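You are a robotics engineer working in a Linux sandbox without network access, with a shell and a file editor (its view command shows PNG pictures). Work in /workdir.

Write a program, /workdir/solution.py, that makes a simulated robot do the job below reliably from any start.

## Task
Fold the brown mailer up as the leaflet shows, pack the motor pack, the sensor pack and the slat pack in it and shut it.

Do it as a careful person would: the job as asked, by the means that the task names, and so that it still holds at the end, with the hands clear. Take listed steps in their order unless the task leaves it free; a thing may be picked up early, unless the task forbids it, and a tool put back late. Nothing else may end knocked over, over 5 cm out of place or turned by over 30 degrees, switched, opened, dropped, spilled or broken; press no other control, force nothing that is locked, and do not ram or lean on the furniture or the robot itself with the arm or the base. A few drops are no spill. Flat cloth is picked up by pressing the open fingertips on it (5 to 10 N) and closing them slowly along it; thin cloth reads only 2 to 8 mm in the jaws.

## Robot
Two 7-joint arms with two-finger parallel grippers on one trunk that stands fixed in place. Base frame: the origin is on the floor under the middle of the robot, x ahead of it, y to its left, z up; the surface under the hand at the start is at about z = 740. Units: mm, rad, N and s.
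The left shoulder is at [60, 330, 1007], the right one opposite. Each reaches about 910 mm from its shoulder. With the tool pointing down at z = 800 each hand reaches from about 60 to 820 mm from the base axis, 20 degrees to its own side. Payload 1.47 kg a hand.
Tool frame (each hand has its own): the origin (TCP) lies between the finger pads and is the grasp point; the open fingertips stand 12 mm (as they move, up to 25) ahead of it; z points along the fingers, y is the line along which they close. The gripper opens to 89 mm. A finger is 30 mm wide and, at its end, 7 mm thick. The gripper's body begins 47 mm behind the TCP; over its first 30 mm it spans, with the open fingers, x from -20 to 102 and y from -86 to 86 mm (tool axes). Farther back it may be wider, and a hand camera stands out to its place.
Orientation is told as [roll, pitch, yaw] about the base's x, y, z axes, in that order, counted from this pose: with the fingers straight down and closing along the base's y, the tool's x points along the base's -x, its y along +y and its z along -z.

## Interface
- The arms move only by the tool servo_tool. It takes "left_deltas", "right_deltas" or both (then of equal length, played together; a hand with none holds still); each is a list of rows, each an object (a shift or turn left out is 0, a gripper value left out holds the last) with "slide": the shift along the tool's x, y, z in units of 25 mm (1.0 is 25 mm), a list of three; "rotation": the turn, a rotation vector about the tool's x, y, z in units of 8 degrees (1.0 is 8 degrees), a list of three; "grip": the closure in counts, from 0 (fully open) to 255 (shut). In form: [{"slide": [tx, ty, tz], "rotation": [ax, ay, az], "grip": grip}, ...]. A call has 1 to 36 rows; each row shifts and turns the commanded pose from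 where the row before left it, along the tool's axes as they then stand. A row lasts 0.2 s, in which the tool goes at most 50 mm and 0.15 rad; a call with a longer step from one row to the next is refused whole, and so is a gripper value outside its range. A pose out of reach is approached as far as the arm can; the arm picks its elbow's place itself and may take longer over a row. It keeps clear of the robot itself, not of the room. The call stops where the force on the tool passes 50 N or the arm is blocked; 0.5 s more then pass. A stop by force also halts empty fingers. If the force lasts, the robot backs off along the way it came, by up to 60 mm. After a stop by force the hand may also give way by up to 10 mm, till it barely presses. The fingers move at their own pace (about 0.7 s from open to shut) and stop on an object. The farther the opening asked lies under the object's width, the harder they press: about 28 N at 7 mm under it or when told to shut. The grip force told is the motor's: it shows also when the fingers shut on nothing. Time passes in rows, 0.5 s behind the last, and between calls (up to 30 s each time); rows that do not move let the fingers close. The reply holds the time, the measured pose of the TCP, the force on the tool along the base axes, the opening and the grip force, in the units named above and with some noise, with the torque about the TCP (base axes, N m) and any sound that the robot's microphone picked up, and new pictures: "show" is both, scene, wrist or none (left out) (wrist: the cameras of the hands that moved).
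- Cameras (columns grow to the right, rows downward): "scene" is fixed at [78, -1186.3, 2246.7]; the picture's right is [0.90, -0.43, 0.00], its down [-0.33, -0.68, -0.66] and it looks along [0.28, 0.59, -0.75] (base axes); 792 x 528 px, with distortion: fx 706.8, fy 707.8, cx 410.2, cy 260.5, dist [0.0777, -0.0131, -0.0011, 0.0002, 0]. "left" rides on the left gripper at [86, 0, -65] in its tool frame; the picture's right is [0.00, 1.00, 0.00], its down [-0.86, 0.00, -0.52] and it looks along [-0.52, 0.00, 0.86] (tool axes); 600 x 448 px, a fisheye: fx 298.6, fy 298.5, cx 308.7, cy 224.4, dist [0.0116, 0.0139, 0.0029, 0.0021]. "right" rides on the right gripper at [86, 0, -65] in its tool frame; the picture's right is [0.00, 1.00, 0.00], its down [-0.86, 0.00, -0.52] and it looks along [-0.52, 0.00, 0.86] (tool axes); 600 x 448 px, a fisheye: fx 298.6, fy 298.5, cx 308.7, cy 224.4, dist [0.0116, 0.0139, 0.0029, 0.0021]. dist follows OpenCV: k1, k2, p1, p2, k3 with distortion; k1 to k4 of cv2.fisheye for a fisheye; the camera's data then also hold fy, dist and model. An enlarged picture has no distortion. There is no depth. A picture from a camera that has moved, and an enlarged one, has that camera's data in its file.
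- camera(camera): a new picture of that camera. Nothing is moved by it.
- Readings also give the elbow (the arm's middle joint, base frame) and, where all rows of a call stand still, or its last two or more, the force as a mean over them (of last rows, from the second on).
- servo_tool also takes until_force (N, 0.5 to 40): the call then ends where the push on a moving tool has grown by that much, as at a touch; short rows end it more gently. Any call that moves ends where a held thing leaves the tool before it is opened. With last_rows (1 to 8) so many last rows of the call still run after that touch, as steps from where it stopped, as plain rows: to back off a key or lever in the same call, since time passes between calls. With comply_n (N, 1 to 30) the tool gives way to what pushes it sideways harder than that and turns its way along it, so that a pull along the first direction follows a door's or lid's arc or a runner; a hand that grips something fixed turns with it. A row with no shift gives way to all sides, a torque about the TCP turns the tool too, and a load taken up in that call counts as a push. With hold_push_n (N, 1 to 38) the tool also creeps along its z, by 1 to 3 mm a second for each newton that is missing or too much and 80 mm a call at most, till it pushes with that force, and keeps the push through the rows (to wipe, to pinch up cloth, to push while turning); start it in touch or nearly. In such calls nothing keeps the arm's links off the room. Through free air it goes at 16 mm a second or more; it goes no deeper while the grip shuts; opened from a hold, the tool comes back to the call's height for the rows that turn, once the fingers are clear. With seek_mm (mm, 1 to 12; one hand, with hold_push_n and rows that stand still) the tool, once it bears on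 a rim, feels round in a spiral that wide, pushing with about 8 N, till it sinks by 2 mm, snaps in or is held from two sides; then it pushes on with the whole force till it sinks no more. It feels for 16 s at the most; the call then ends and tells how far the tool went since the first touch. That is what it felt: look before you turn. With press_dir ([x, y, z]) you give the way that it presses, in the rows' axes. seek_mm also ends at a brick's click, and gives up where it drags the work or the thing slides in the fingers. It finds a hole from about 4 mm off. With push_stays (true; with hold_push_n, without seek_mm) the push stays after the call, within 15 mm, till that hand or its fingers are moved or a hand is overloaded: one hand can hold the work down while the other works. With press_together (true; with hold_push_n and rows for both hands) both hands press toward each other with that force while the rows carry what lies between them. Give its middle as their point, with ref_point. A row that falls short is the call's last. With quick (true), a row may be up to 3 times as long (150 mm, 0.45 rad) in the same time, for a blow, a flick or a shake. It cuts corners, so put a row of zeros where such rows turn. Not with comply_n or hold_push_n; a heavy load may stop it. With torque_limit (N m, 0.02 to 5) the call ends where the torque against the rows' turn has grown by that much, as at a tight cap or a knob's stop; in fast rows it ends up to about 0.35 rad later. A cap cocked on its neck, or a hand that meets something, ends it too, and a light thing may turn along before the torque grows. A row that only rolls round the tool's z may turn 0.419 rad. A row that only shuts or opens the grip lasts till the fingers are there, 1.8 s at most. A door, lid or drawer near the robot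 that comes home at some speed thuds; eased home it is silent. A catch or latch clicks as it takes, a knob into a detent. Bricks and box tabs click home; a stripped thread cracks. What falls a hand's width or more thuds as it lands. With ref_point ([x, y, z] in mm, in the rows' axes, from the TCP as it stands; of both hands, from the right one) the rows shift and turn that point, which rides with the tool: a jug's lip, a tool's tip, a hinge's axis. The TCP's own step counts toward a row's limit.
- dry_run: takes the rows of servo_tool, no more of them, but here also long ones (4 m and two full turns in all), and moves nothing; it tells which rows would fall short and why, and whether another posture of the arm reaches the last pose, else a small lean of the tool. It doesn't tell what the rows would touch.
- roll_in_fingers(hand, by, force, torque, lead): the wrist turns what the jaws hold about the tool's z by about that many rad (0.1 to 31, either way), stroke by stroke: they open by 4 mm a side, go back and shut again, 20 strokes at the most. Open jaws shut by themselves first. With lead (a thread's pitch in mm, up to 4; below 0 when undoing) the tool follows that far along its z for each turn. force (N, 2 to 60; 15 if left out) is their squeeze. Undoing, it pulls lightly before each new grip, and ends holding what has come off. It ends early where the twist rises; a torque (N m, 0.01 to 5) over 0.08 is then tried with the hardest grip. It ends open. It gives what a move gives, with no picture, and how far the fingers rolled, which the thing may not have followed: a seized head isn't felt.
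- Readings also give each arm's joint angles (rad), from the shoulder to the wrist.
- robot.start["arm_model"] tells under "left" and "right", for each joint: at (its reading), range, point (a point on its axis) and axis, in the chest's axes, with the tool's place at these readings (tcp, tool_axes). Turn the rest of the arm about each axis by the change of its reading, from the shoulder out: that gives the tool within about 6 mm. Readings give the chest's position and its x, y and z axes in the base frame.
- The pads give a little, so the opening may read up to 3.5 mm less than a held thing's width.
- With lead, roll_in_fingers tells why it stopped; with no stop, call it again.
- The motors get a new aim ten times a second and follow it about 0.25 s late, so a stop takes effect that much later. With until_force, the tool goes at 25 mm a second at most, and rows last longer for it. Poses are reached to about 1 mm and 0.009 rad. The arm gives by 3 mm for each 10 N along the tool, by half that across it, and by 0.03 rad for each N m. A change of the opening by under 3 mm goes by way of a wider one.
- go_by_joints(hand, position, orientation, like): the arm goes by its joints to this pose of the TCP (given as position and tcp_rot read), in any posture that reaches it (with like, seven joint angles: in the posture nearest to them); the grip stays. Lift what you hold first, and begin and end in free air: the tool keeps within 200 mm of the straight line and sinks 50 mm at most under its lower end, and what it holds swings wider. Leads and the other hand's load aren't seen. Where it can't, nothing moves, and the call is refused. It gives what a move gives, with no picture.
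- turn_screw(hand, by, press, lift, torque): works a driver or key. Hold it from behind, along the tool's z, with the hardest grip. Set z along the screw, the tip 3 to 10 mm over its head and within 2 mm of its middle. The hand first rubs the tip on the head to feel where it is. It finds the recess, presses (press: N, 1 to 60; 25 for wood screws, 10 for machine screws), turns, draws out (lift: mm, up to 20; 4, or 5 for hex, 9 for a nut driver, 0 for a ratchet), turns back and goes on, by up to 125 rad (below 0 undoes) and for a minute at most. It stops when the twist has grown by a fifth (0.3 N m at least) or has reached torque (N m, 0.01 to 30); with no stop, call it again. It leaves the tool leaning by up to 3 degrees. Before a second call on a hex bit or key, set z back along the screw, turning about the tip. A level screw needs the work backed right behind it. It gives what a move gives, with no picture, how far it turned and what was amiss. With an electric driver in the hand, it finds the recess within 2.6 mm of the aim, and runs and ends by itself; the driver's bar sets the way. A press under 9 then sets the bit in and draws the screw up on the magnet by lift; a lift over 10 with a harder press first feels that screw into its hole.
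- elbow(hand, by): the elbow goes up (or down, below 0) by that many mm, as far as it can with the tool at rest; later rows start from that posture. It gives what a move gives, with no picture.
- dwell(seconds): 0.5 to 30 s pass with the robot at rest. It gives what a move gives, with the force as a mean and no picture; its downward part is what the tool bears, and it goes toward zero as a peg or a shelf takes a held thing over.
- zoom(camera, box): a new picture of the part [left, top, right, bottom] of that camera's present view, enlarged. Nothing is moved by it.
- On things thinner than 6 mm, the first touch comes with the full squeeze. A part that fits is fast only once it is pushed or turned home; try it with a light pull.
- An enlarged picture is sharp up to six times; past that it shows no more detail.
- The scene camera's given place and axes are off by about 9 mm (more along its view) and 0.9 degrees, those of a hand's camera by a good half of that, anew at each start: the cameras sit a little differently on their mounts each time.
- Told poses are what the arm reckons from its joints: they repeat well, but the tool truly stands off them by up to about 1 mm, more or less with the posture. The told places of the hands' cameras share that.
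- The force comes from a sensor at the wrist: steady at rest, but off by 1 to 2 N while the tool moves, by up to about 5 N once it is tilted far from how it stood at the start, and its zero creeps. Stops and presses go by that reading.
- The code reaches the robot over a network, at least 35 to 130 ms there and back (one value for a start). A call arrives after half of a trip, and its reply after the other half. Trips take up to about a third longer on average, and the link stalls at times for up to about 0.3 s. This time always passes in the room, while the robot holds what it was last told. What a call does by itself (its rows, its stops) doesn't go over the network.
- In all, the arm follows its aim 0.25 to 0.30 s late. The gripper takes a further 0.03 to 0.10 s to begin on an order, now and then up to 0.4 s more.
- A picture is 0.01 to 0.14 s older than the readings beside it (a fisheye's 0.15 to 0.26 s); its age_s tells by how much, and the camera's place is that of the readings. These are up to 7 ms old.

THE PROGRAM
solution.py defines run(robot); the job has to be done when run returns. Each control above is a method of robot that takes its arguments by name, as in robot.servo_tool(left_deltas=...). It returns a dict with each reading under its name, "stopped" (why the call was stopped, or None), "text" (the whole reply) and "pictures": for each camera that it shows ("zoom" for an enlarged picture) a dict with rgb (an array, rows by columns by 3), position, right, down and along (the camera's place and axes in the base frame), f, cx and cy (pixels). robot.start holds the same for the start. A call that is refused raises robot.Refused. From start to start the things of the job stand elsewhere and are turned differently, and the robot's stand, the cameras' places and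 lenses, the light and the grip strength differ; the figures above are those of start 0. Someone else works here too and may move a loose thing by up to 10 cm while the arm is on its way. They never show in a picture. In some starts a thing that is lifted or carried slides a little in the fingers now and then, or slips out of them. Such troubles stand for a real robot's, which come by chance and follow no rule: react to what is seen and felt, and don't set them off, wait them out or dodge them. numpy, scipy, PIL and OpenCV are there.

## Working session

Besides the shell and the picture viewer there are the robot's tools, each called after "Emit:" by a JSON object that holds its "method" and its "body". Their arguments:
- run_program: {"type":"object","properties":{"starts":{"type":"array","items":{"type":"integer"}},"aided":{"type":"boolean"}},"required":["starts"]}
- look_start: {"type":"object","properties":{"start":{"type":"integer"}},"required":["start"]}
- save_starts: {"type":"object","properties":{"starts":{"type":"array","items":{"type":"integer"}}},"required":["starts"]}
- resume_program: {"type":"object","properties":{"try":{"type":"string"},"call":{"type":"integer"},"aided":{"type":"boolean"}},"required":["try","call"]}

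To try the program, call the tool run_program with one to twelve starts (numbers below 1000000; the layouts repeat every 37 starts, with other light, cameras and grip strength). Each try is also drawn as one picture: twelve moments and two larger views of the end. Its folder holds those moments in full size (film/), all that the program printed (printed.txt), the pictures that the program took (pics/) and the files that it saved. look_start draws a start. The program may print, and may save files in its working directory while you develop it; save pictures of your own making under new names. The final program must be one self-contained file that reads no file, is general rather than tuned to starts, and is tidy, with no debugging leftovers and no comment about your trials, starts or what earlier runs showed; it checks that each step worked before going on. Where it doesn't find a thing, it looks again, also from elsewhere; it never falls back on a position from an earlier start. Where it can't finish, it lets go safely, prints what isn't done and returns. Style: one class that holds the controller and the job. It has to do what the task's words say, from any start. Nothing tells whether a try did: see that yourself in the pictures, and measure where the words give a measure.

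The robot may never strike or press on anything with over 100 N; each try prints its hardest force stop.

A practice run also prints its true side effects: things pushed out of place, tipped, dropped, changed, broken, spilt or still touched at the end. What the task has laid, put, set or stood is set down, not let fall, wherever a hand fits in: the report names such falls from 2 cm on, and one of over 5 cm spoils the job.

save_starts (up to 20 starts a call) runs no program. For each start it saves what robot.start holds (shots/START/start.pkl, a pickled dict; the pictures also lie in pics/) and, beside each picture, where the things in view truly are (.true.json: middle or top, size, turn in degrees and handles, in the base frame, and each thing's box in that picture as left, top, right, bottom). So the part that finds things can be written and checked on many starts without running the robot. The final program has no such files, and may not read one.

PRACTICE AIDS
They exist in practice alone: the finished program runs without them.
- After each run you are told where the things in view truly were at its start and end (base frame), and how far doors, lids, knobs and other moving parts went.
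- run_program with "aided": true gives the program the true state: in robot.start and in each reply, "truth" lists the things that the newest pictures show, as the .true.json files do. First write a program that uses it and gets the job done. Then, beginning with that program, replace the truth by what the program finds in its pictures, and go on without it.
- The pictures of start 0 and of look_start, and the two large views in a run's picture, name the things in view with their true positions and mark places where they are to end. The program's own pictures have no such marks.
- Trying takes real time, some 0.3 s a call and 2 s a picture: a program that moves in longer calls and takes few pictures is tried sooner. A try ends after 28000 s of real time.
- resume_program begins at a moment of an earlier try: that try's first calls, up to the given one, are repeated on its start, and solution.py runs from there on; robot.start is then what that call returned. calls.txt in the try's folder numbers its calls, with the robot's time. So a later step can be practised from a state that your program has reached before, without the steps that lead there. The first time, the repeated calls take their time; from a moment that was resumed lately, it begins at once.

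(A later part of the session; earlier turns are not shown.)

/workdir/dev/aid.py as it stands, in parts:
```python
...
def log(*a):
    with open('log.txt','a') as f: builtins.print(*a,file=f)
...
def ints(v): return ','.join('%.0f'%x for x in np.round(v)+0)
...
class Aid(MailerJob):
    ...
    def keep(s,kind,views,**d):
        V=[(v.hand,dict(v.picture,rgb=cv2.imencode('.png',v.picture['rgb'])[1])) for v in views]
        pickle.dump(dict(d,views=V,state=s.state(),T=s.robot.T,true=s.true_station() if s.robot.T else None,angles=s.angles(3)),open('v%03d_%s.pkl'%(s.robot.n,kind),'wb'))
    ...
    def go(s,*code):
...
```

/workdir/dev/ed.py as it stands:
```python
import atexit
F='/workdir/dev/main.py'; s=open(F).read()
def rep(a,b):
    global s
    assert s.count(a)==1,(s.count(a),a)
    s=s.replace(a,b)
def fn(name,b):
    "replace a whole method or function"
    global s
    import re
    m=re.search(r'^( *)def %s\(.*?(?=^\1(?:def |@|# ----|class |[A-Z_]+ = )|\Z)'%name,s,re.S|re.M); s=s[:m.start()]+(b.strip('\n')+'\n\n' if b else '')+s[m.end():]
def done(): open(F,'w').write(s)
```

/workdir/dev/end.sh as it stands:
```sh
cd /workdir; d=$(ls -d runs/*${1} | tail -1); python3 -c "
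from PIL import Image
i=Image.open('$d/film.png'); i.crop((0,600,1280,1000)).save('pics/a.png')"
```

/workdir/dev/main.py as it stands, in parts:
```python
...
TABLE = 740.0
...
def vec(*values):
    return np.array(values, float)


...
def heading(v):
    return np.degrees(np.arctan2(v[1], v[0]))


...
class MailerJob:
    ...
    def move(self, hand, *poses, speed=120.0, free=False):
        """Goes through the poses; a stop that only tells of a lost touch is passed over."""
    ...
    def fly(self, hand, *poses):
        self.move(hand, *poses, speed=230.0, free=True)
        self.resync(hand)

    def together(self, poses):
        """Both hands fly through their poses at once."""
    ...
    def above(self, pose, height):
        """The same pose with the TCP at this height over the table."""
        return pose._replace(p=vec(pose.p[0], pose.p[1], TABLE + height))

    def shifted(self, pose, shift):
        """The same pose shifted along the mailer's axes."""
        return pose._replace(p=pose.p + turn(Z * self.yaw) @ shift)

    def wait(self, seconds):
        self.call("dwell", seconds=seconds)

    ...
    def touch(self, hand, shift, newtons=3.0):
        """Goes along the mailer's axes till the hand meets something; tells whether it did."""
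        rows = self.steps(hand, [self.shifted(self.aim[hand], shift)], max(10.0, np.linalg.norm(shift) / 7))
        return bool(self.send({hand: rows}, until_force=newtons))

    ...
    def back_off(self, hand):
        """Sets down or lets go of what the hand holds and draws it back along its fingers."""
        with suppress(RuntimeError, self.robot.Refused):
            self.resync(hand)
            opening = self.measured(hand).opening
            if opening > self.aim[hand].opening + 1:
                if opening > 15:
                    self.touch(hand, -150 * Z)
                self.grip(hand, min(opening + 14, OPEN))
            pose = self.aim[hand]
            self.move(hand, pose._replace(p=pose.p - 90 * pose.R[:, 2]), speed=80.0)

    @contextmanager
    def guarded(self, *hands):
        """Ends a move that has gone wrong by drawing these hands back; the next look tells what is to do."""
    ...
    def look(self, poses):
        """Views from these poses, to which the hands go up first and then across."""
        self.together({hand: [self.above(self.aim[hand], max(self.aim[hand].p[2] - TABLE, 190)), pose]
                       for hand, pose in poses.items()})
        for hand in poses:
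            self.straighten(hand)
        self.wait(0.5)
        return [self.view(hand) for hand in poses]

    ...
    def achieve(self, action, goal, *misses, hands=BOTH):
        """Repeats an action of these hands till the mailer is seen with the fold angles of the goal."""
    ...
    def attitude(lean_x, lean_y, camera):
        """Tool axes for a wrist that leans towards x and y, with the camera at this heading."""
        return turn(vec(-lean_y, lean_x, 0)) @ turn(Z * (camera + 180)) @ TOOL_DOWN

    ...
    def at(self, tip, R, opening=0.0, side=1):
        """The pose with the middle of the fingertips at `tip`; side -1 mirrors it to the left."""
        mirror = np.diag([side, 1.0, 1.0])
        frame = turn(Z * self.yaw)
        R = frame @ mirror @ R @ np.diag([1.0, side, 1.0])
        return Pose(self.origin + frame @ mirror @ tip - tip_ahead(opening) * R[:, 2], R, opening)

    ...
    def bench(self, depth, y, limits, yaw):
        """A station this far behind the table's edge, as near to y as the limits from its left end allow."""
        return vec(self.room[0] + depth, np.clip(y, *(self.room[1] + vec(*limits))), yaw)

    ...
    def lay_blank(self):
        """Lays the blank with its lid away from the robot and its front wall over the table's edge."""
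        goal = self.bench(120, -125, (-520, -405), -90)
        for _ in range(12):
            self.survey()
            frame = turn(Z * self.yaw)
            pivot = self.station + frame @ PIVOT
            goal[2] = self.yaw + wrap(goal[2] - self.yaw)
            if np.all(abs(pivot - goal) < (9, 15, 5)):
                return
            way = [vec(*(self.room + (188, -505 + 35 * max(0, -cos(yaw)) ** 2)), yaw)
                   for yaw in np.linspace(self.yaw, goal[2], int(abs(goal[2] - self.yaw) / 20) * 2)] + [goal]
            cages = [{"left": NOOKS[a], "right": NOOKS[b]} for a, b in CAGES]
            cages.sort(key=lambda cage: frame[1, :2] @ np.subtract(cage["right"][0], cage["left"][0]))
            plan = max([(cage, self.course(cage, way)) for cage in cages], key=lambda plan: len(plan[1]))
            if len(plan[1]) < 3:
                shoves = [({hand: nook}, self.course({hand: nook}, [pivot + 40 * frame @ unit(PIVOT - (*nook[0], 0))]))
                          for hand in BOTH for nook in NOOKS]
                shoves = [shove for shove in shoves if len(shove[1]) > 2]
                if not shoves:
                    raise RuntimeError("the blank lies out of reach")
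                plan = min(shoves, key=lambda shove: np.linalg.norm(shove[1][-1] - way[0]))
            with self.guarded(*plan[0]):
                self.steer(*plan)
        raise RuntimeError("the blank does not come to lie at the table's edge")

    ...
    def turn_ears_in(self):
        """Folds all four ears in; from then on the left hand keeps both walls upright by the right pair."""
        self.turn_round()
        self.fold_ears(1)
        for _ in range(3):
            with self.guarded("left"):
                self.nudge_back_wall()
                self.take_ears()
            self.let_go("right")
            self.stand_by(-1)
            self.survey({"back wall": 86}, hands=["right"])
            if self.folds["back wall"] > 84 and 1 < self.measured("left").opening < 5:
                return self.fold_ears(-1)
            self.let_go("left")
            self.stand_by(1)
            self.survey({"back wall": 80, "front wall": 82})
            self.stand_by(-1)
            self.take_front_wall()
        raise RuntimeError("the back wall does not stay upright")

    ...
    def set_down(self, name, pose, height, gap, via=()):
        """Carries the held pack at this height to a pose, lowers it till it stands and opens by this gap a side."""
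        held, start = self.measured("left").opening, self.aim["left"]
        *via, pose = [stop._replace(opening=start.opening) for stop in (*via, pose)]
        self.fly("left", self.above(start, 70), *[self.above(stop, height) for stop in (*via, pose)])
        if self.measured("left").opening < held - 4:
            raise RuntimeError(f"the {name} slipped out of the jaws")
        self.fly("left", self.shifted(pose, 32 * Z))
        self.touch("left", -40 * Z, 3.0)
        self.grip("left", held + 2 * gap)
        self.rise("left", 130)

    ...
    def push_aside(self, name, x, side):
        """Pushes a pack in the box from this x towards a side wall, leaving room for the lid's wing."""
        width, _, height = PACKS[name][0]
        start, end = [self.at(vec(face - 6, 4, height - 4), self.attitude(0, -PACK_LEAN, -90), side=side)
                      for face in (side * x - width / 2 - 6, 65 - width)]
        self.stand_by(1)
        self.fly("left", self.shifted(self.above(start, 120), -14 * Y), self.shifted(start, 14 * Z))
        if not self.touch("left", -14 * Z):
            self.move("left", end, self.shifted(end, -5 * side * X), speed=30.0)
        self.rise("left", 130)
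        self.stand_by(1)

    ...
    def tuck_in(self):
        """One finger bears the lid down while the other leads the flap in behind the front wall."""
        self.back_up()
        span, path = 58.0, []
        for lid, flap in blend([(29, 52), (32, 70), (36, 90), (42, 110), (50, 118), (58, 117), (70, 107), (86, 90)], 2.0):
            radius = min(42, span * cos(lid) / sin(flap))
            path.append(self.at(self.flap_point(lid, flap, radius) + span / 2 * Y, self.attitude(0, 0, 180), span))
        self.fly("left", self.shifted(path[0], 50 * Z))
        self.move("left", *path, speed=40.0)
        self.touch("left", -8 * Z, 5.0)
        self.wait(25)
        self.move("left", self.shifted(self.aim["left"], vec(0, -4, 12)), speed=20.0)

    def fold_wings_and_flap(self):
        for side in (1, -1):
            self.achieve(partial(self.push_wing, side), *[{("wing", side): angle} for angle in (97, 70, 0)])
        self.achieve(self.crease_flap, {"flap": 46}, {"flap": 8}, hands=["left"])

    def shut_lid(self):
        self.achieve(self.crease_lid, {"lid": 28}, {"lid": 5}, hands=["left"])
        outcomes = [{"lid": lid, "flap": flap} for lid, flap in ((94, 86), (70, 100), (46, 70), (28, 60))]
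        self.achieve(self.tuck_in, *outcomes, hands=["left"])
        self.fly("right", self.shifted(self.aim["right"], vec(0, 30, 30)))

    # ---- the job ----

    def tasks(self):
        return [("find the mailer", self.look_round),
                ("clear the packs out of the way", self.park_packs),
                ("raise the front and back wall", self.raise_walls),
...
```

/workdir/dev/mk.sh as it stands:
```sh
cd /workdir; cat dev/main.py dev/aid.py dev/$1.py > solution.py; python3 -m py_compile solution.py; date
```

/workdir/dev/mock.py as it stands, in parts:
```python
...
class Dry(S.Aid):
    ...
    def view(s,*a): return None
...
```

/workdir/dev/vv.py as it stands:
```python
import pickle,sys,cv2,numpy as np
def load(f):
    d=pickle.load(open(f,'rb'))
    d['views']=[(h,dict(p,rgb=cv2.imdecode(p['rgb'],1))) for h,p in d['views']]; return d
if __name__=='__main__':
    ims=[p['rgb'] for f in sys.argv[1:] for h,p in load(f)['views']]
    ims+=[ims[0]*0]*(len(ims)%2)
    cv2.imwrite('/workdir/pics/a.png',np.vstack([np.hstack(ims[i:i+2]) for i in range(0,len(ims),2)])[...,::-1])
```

View /workdir/pics/a.png

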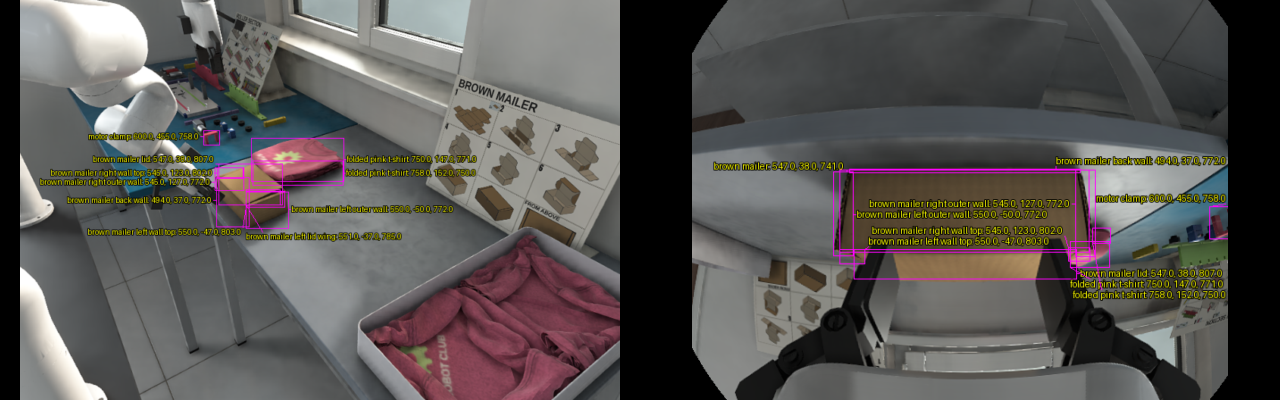

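```bash
cd /workdir && cut -c1-220 runs/050_start22/log.txt; cut -c1-200 runs/050_start12/log.txt; cat dev/check.py | head -80; cat dev/mock.py; sh dev/end.sh 050_start22
```

```text
look_round() #17 room 354,192
park_packs() #62 room 354,192
lay_blank #66  m2 577,-309,-150    
lay_blank #73  m2 544,-289,-149    
lay_blank #82  m2 426,-225,-89    
raise_wal #98  m2,14 429,-222,-91    
bw #111  m3,11,37 430,-222,-91    
  raise_front_wall l #116 e -16,-4,99 F 0,0,0 q [0.7 0.8 2.3] left hand out of reach, approached as far as the arm can: row 12 (row 12: the arm would meet the other arm; short by 16.0 mm and 0
  > Drawing back: the left hand was stopped: out of reach.
  back_off l #117 e 12,31,-36 F 0,0,0 q [0.7 0.8 2.3] left hand out of reach, approached as far as the arm can: row 4 (row 4: the arm would meet the other arm; short by 15.0 mm and 0.0
  back_off r #118 e -30,3,-49 F 1,0,0 q [-0.3 -0.  -1. ] stopped in row 5 (left hand): the arm was blocked (arm near the other arm); the commanded pose is now the measured one
  fw l #119 e 218,-224,-198 F 0,0,0 q [0.7 0.8 2.3] left hand out of reach, approached as far as the arm can: row 1 (row 1: the arm would meet the other arm; short by 35.0 mm and 0.0
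  fw r #119 e -100,-41,-233 F 1,0,0 q [-0.3 -0.  -0.9] left hand out of reach, approached as far as the arm can: row 1 (row 1: the arm would meet the other arm; short by 35.0 mm and 0.0
fw #120 MISS m 430,-224,-91   bw=81 fw=1 
FAIL raise_walls() 240.0 RuntimeError('the hands were stopped: out of reach') ['raise_walls:751', 'achieve:535', 'survey:1288', 'survey:520', 'look:509', 'together:308']
  . go 240.0 430,-224,-91 0 
look_round() #16 room 356,192
park_packs() #47 room 356,192
lay_blank #51  m2 590,-333,-105    
lay_blank #60  m2 461,-215,-99    
lay_blank #68  m2 445,-216,-94    
lay_blank #76  m2 435,-217,-92    
raise_wal #92  m2,13 437,-214,-93    
bw #105  m3,8,38 438,-215,-93    
fw #120  m4,9,11,7 444,-217,-95    | l:3
slide #131  m2 455,-218,90   bw=75 fw=87 
rfe #143  m2,5,2,5 455,-218,90   bw=73 rbe=86 rfe=91 
turn_ears #157  m4 455,-217,90   bw=91 rbe=90 
lfe #169  m4,5,4,5 455,-217,90   lbe=93 lfe=90 
low #182  m4,25 455,-217,90   lbe=90 | l:3
lock #197  m4,8,8 455,-217,90   liw=99 lwt=80 | bw:88 l:3
    479.5 heard: click, click
low #204  m4,8,8 455,-216,90   liw=92 lwt=87 | bw:88 l:4
fold_side #213  m3 455,-218,90   low=90 rbe=86 
row #227  m3,23 455,-218,90    
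lock #242  m3,8,8 455,-218,90   riw=99 row=90 rwt=80 
row #255  m4,8,8 457,-220,89   riw=86 rwt=94 
slide #262  m3 434,-52,90    
packs_ins #269  m3 434,-51,90    
FAIL fill_box() 604.2 TypeError('MailerJob.find_pack() takes 5 positional arguments but 6 were given') ['fill_box:1083', 'packs_inside:1306', 'packs_inside:1052', '<genexpr>:1052', 'find_pack:1299']
  . go 604.2 434,-51,90 0 
import sys,pickle; sys.path.insert(0,'/workdir/dev')
from main import *
import lib
np.set_printoptions(precision=1,suppress=True,linewidth=200)
def mir(p): return [(-x,y) for x,y in p]
PAN={'base':(None,(0,0),(1,0),[(-88,-54),(88,-54),(88,54),(-88,54)]),
'fw':('base',(0,-54),(-1,0),[(-86,-54),(86,-54),(86,-114.5),(-86,-114.5)]),
'bw':('base',(0,54),(1,0),[(-86,54),(86,54),(86,115),(-86,115)]),
'l':('bw',(0,115.2),(1,0),[(-78,115),(78,115),(78,220),(-78,220)]),
'tf':('l',(0,219.4),(1,0),[(-72.5,219),(72.5,219),(72.5,262),(60,275),(-60,275),(-72.5,262)])}
for s,n in((1,'r'),(-1,'l')):
    f=(lambda p:p) if s>0 else mir
    ear=[(85,56.5),(135,56.5),(135,97),(111,111),(85,112)]
    PAN[n+'fe']=('fw',(85*s,0),(0,-s),f([(x,-y) for x,y in ear])); PAN[n+'be']=('bw',(85*s,0),(0,-s),f(ear))
    PAN[n+'lw']=('l',(77.2*s,0),(0,-s),f([(77,117),(92,121),(104,128),(118,143),(129,162),(129,195),(77,212.5)]))
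    PAN[n+'ow']=('base',(88.3*s,0),(0,-s),f([(88,-55.5),(150,-55.5),(150,55.5),(88,55.5)]))
    PAN[n+'wt']=(n+'ow',(149.3*s,0),(0,-s),f([(149,-51.5),(156,-51.5),(156,51.5),(149,51.5)]))
    PAN[n+'iw']=(n+'wt',(156*s,0),(0,-s),f([(156,-51.5),(217,-48.5),(217,48.5),(156,51.5)]))
def samp(poly):
    P=np.array(poly,np.float32); pts=[np.linspace(a,b,int(np.linalg.norm(a-b)/2)+2) for a,b in zip(P,np.roll(P,-1,0))]
    g=[(x,y) for x in np.arange(P[:,0].min(),P[:,0].max(),4) for y in np.arange(P[:,1].min(),P[:,1].max(),4) if cv2.pointPolygonTest(P,(float(x),float(y)),False)>0]
    q=np.vstack(pts+([np.array(g)] if g else [])); return np.c_[q,np.full(len(q),1.4)]
PTS={n:samp(v[3]) for n,v in PAN.items()}
def cloud(ang):
    T={};out={}
    for n,(par,pv,ax,_) in PAN.items():
        R,t=T.get(par,(np.eye(3),np.zeros(3))); Q=turn(vec(*ax,0)*ang.get(n,0)); pv=vec(*pv,1.4)
        T[n]=(R@Q,t+R@(pv-Q@pv)); out[n]=PTS[n]@T[n][0].T+T[n][1]
    return out
def boxes(w):
    a=tip_ahead(w); B=[('body',(-20,-54,-100),(32,54,-47)),('body2',(-36,-52,-150),(38,52,-100)),('wrist',(-42,-42,-290),(42,42,-150)),('box',(-58,-18,-126),(-33,18,-81)),('cam',(77,-15,-101),(114,15,-64)),('stalk',(38,-6,-128),(80,6,-92))]
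    for s in(1,-1):
        def b(n,x,y0,y1,z0,z1): B.append((n,(-x,min(s*y0,s*y1),z0),(x,max(s*y0,s*y1),z1)))
        b('pad',15.5,w/2,w/2+6,a-40,a); b('pad',8,w/2,w/2+13.5,a-40,a-9); b('knuckle',14,w/2+2,w/2+24,a-58,a-42); b('link',7,w/2+15,58+w*0.315,a-72-w*.2,a-57)
    return B
def dist(pose,P,skip=('pad',)):
    L=(P-pose.p)@pose.R; best=(1e9,'')
    for n,lo,hi in boxes(pose.opening):
        if n in skip: continue
        d=np.maximum(np.array(lo)-L,L-np.array(hi)); d=(np.linalg.norm(np.maximum(d,0),axis=1)+np.minimum(d.max(1),0)).min()
        best=min(best,(d,n))
    return best
def gp(pose,skip=()):
    g=np.stack(np.meshgrid(*[np.linspace(0,1,5)]*3),-1).reshape(-1,3)
    return np.vstack([np.array(lo)+g*(np.array(hi)-lo) for n,lo,hi in boxes(pose.opening) if n not in skip])@pose.R.T+pose.p
ARMS={h:lib.Arm(lib.ARM,h) for h in('left','right')}
def ik(h,pose):
    a=ARMS[h]; sg=-1 if h=='left' else 1
    w=pose.p-247*pose.R[:,2]-a.pt[0]; q=vec(sg*np.arctan2(w[1],w[0]),0.3,0,1.8,0,0.9,0)
    for k in range(60):
        p0,Q,P,A=a.fk(q); e=np.r_[(pose.p-p0)/300,pose.R[:,2]-Q[:,2]]
        J=np.r_[np.cross(A,p0-P).T/300,np.cross(A,Q[:,2]).T]; J[:,2]*=0.3
        d=J.T@np.linalg.solve(J@J.T+1e-3*np.eye(6),e); d[2]*=.3; q+=d*min(1,.3/(abs(d).max()+1e-9)); q[3]=max(q[3],.45)
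    Q=a.fk(q)[1]; x=Q.T@pose.R[:,0]; q[6]=wrap(q[6]+sg*np.arctan2(x[1],x[0]),2*np.pi)
    return q,np.linalg.norm(e)*300
class Fake: start=pickle.load(open('/workdir/shots/31/start.pkl','rb'))
def job(x=432,y=-125,yaw=-90):
    j=MailerJob(Fake); j.origin=vec(x,y,740); j.yaw=yaw; j.table=740.; return j
def report(j,h,pose,ang,other=None,tag='',touch=()):
    C={n:j.origin+P@turn(Z*j.yaw).T for n,P in cloud(ang).items()}
    ds=sorted((*dist(pose,P,('pad',) if n in touch else ()),n) for n,P in C.items())[:2]
    q,e=ik(h,pose)
    print(tag,' '.join('%s-%s %.0f'%(b,n,d) for d,b,n in ds),'| tab %.0f'%(gp(pose,('pad',))[:,2].min()-740),'| oth %.0f %s'%dist(pose,gp(other),()) if other else '','| q4-7',q[3:],'ERR %.0f'%e if e>2 else '')
"""kinematic dry run of the whole plan: reach, j7, hand-hand, hand-room, hand-mailer in flights"""
import sys,pickle,importlib.util,os
import check
from check import np,vec,turn,Z,Rotation,TOOL_DOWN,Pose,ik,dist,gp
os.chdir('/tmp'); open('log.txt','w')
spec=importlib.util.spec_from_file_location('sol','/workdir/solution.py'); S=importlib.util.module_from_spec(spec); spec.loader.exec_module(S)
class Rob:
    class Refused(Exception): pass
    def __init__(s,n):
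        s.start=pickle.load(open(f'/workdir/shots/{n}/start.pkl','rb')); s.r={k:v for k,v in s.start.items() if k!='pictures'}; s.r.update(stopped=None,text=''); s.worst={}
    def pose(s,h): return Pose(vec(*s.r[h+'_position']),Rotation.from_euler('xyz',s.r[h+'_tcp_rot']).as_matrix()@TOOL_DOWN,s.r[h+'_opening'])
    def note(s,k,v,lim,x=''):
        if v<lim and v<s.worst.get(k,(1e9,))[0]: s.worst[k]=(round(v,1),x)
    def servo_tool(s,**a):
        f=sys._getframe(1); st=[]
        while f: st.append(f.f_code.co_name); f=f.f_back
        who=[n for n in st if n not in('f','send','move','fly','press','rise','together','touch','look','hold','grip','call')][0]
        H=[h for h in('left','right') if h+'_deltas' in a]; j=s.job
        for i in range(len(a[H[0]+'_deltas'])):
            for h in H:
                r=a[h+'_deltas'][i]; p=s.pose(h); assert np.linalg.norm(r['slide'])<=2 and np.linalg.norm(r['rotation'])*8<8.59,(who,r)
                s.r[h+'_position']=p.p+p.R@r['slide']*25; s.r[h+'_tcp_rot']=Rotation.from_matrix(p.R@turn(vec(*r['rotation'])*8)@TOOL_DOWN).as_euler('xyz'); s.r[h+'_opening']=88.8*(1-r['grip']/255)
            s.r['clock']=round(s.r['clock']+.2,1)
            if i%2 and i<len(a[H[0]+'_deltas'])-1: continue
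            k=(who,)
            s.note(k+('hands',),dist(s.pose('left'),gp(s.pose('right')),())[0],20)
            for h in H:
                p=s.pose(h); q,e=ik(h,p); s.note(k+(h,'reach'),-e,-2,((p.p-j.origin)@turn(Z*j.yaw)).round()); s.note(k+(h,'j7'),3.14-abs(q[6]),.2)
                if j.room is not None:
                    G=gp(p)-vec(*j.room,740)
                    for n,lo,hi in(('basket',(0,-1100,0),(520,-765,85)),('shirt',(178,-245,0),(418,-25,42)),('leaflet',(528,-1100,0),(630,-505,350)),('pack',(44,-71,0),(116,-29,26))):
                        if n!='pack' or not {'park_packs','fill_box','fold_wings_and_flap','shut_lid'}&set(st): s.note(k+(h,n),np.maximum(lo-G,G-hi).max(1).min(),12)
                if ('fly' in st or 'look' in st):
                    d=dist(p,np.vstack(S.mailer_outlines(j.station,j.folds)),()); s.note(k+(h,'mailer'),d[0],1.5,d[1])
        s.r['clock']+=.6
        return dict(s.r)
    def dwell(s,seconds): s.r['clock']+=seconds; return dict(s.r)
    def camera(s,camera): return dict(pictures=s.start['pictures'],text='')
class Dry(S.Aid):
    loud=1e9; inside={}; step=''
    def find_mailer(s,views,guess,folds,turns):
        r=(s.first if s.room is None else guess),folds,0.03; return r
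    def survey(s,goal=(),*a,**k):
        s.folds.update(goal); return S.MailerJob.survey(s,goal,*a,**k)
    def fit(s,v,st,f,**k): return st,f
    def view(s,*a): return None
    def straighten(s,h): pass
    def pinch_card(s,h,n): s.grip(h,2.8*n)
    def take_ears(s): super().take_ears(); s.grip('left',3)
    def find_corner(s,v): return vec(197,285)+s.d
    def find_pack(s,v,name,*a): return vec(.2,*s.P[name])
    def grip(s,h,o):
        r=super().grip(h,o); return r+7.5 if sys._getframe(1).f_code.co_name=='pick' else r
    def push_aside(s,name,x,side):
        super().push_aside(name,x,side); s.P[name]=s.P[name]+(0,20*side,0)
    def set_down(s,name,pose,*a):
        s.P[name]=vec(*pose.p[:2],90); return super().set_down(name,pose,*a)
if __name__=='__main__':
  for arg in sys.argv[1:]:
    dx,dy,x,y,yaw=eval(arg); r=Rob(0); j=r.job=Dry(r); j.d=vec(dx,dy); j.first=vec(x,y,yaw)
    j.P={'motor pack':vec(430+dx,dy-60,10),'sensor pack':vec(450+dx,dy+100,60),'slat pack':vec(430+dx,dy+200,120)}
    j.go(); print(arg,'%.0f s'%r.r['clock'],j.robot.n,'calls')
    for k,v in r.worst.items(): print('  ',*k,*v)
  print(*[l for l in open('log.txt') if 'FAIL' in l or '>' in l])
```

View /workdir/pics/a.png

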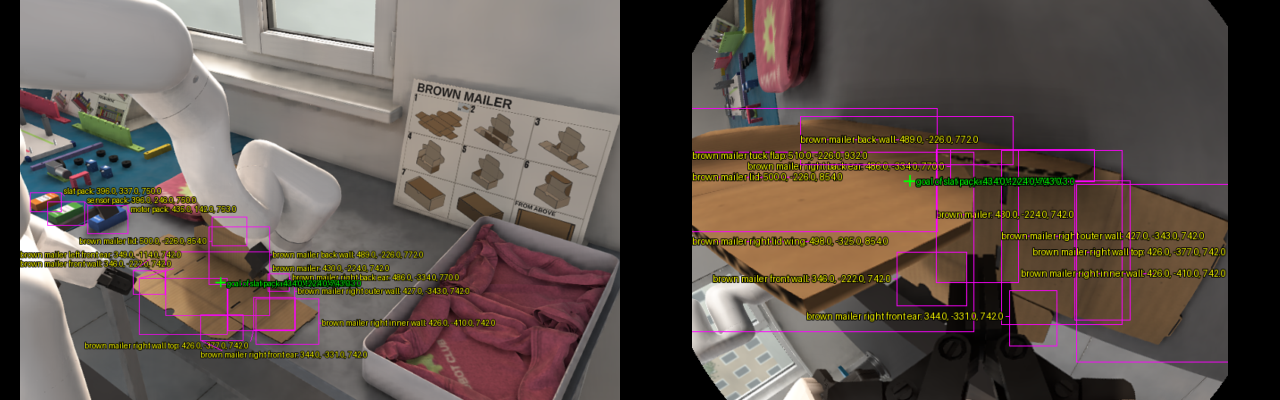

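```bash
cd /workdir && for s in 12 17 26 28 4; do grep -E "^lock|heard|^low|^row" runs/050_start$s/log.txt | cut -c1-100 | grep -v "m[0-9],2[0-9]"; echo; done; sed -n '242,256p' runs/050_start12/calls.txt | tr '\n' ';'; python3 dev/vv.py runs/050_start12/v255_row.pkl runs/050_start12/v269*.pkl runs/050_start12/v242*.pkl
```

```text
lock #197  m4,8,8 455,-217,90   liw=99 lwt=80 | bw:88 l:3
    479.5 heard: click, click
low #204  m4,8,8 455,-216,90   liw=92 lwt=87 | bw:88 l:4
lock #242  m3,8,8 455,-218,90   riw=99 row=90 rwt=80 
row #255  m4,8,8 457,-220,89   riw=86 rwt=94 

lock #208  m4,8,8 457,-119,90   liw=99 lwt=80 | bw:88 l:3
    497.0 heard: click, click
low #215  m4,8,8 457,-118,90   liw=89 lwt=90 | bw:88 l:2
lock #252  m3,7,7 457,-120,91   riw=99 rwt=80 
    579.4 heard: click, click
row #259  m3,7,7 457,-120,91   riw=86 rwt=93 

lock #198  m5,9,9 536,-119,90  e 1,-3,1 liw=100 lwt=80 | bw:85 l:5
    473.1 heard: click, click
low #205  m5,9,9 536,-119,91  e 1,-2,1 liw=94 lwt=86 | bw:84 l:6
lock #242  m3,7,7 535,-122,91   riw=99 rwt=80 | bw:86 l:4
    553.0 heard: click, click
row #249  m3,7,7 536,-122,91   riw=86 rwt=93 | bw:86 l:4

lock #217  m4,8,8 453,-51,90   liw=100 lwt=79 
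    519.6 heard: click, click
low #224  m4,8,8 454,-50,91   liw=94 lwt=85 
    591.5 heard: click, click
lock #261  m3,8,8 453,-52,91   riw=99 rwt=80 
row #268  m3,8,9 453,-51,91   riw=90 rwt=90 

lock #206  m6,10,10 489,-161,90   liw=99 lwt=80 
    493.0 heard: click, click
low #213  m6,10,9 489,-161,91   liw=90 lwt=89 | bw:88 l:5
lock #250  m4,8,8 489,-161,91   riw=99 row=90 rwt=80 | l:3
    578.1 heard: click, click
row #257  m4,9,9 489,-161,91   riw=91 rwt=88 | l:3

242 563.1 s camera;243 565.8 s servo_tool;244 569.2 s servo_tool;245 570.1 s servo_tool;246 571.3 s servo_tool;247 575.0 s servo_tool;248 576.0 s servo_tool;249 577.1 s servo_tool;250 581.0 s servo_tool;251 582.0 s servo_tool;252 584.6 s servo_tool;253 585.6 s dwell;254 585.7 s camera;255 586.5 s camera;256 588.5 s servo_tool;
```

```bash
cd /workdir/dev && python3 - <<'E'
from ed import *
rep('vec(face - 6, 4, height - 4)','vec(face - 6, 4, height - 2)')
rep('''        """Lays the blank with its lid away from the robot and its front wall over the table's edge."""
        goal = self.bench(120, -125, (-520, -405), -90)
''','''        """Lays the blank with its front wall over the table's edge, facing the gap between the shoulders."""
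        goal = self.bench(120, -125, (-520, -402), -90)
        goal[2] += heading(goal[:2] - (-100, -125))
''')
rep('''        """Sets down or lets go of what the hand holds and draws it back along its fingers."""
''','''        """Sets down or lets go of what the hand holds and draws it back along its fingers, or else to its own side."""
''')
rep('''            pose = self.aim[hand]
            self.move(hand, pose._replace(p=pose.p - 90 * pose.R[:, 2]), speed=80.0)
''','''        for shift in (-90 * self.aim[hand].R[:, 2], 0.4 * self.shoulder[hand] * Y + 30 * Z):
            with suppress(RuntimeError, self.robot.Refused):
                return self.move(hand, self.aim[hand]._replace(p=self.aim[hand].p + shift), speed=80.0)
''')
rep('''        self.together({hand: [self.above(self.aim[hand], max(self.aim[hand].p[2] - TABLE, 190)), pose]
                       for hand, pose in poses.items()})
''','''        with self.guarded(*poses):
            self.together({hand: [self.above(self.aim[hand], max(self.aim[hand].p[2] - TABLE, 190)), pose]
                           for hand, pose in poses.items()})
''')
rep('if self.folds["back wall"] > 84 and','if self.folds["back wall"] + self.folds["lid"] > 86 and')
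rep('''        self.touch("left", -40 * Z, 3.0)
''','''        self.touch("left", -40 * Z)
        if self.aim["left"].p[2] > pose.p[2] + 6:
            self.touch("left", (pose.p - self.aim["left"].p - 8) * Z, 5.0)
''')
rep('''        self.touch("left", -8 * Z, 5.0)
        self.wait(25)
        self.move("left", self.shifted(self.aim["left"], vec(0, -4, 12)), speed=20.0)
''','''        self.touch("left", -8 * Z, 5.0)
        self.wait(15)
        self.move("left", self.shifted(self.aim["left"], vec(0, -4, 12)), speed=20.0)

    def press_lid(self):
        """Presses the lid's front edge home and keeps it there till the creases have set."""
        edge = self.at(vec(0, -38, 64), self.attitude(0, 0, 180))
        self.fly("left", self.shifted(edge, 110 * Z), self.shifted(edge, vec(0, 8, 45)))
        self.move("left", self.shifted(edge, 16 * Z), speed=40.0)
        self.touch("left", -21 * Z, 12.0)
        self.wait(25)
''')
fn('shut_lid','''
    def shut_lid(self):
        self.achieve(self.crease_lid, {"lid": 28}, {"lid": 5}, hands=["left"])
        outcomes = [{"lid": lid, "flap": flap} for lid, flap in ((82, 96), (52, 70), (28, 60))]
        self.achieve(self.tuck_in, *outcomes, hands=["left"])
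        for _ in range(3):
            self.achieve(self.press_lid, *outcomes, hands=["left"])
            if self.fit(self.views + [self.view("right")], self.station, {"lid": 86})[1]["lid"] > 87:
                return self.fly("right", self.shifted(self.aim["right"], vec(0, 30, 30)))
        raise RuntimeError("the lid does not stay shut")
''')
done()
E
cat > t3.py <<'E'
class A(Aid):
    def press_lid(s):
        s.fit(s.views+[s.view('right')],s.station,{'lid':86}); super().press_lid()
    def fit(s,views,st,folds,**k):
        r=super().fit(views,st,folds,**k)
        if list(folds)==['lid']: log('  lid seen %.1f'%r[1]['lid'],ints(r[0]-st)); s.keep('lidcheck',views,guess=st,folds=dict(s.folds))
        return r
def run(robot):
    A(robot).go()
E
sh mk.sh t3; sed -i 's/r=(s.first if s.room is None else guess),folds,0.03; return r/r=(s.first if s.room is None else guess),folds,0.03; return r/; s/def fit(s,v,st,f,\*\*k): return st,f/def fit(s,v,st,f,**k): return st,{**f,"lid":90}/' mock.py; python3 mock.py 0,-100,577,-309,-150 100,0,592,-246,-61
```

```text
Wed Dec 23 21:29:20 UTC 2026
0,-100,577,-309,-150 801 s 345 calls
   steer right basket 8.1 
   steer left shirt 5.9 
   push_ears left shirt 2.3 
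   crease_lid hands 13.3 
   tuck_in hands 10.8 
100,0,592,-246,-61 797 s 345 calls
   steer left shirt 10.7 
   push_ears left shirt 7.4 
   crease_lid hands 13.3 
   tuck_in hands 10.8 
```

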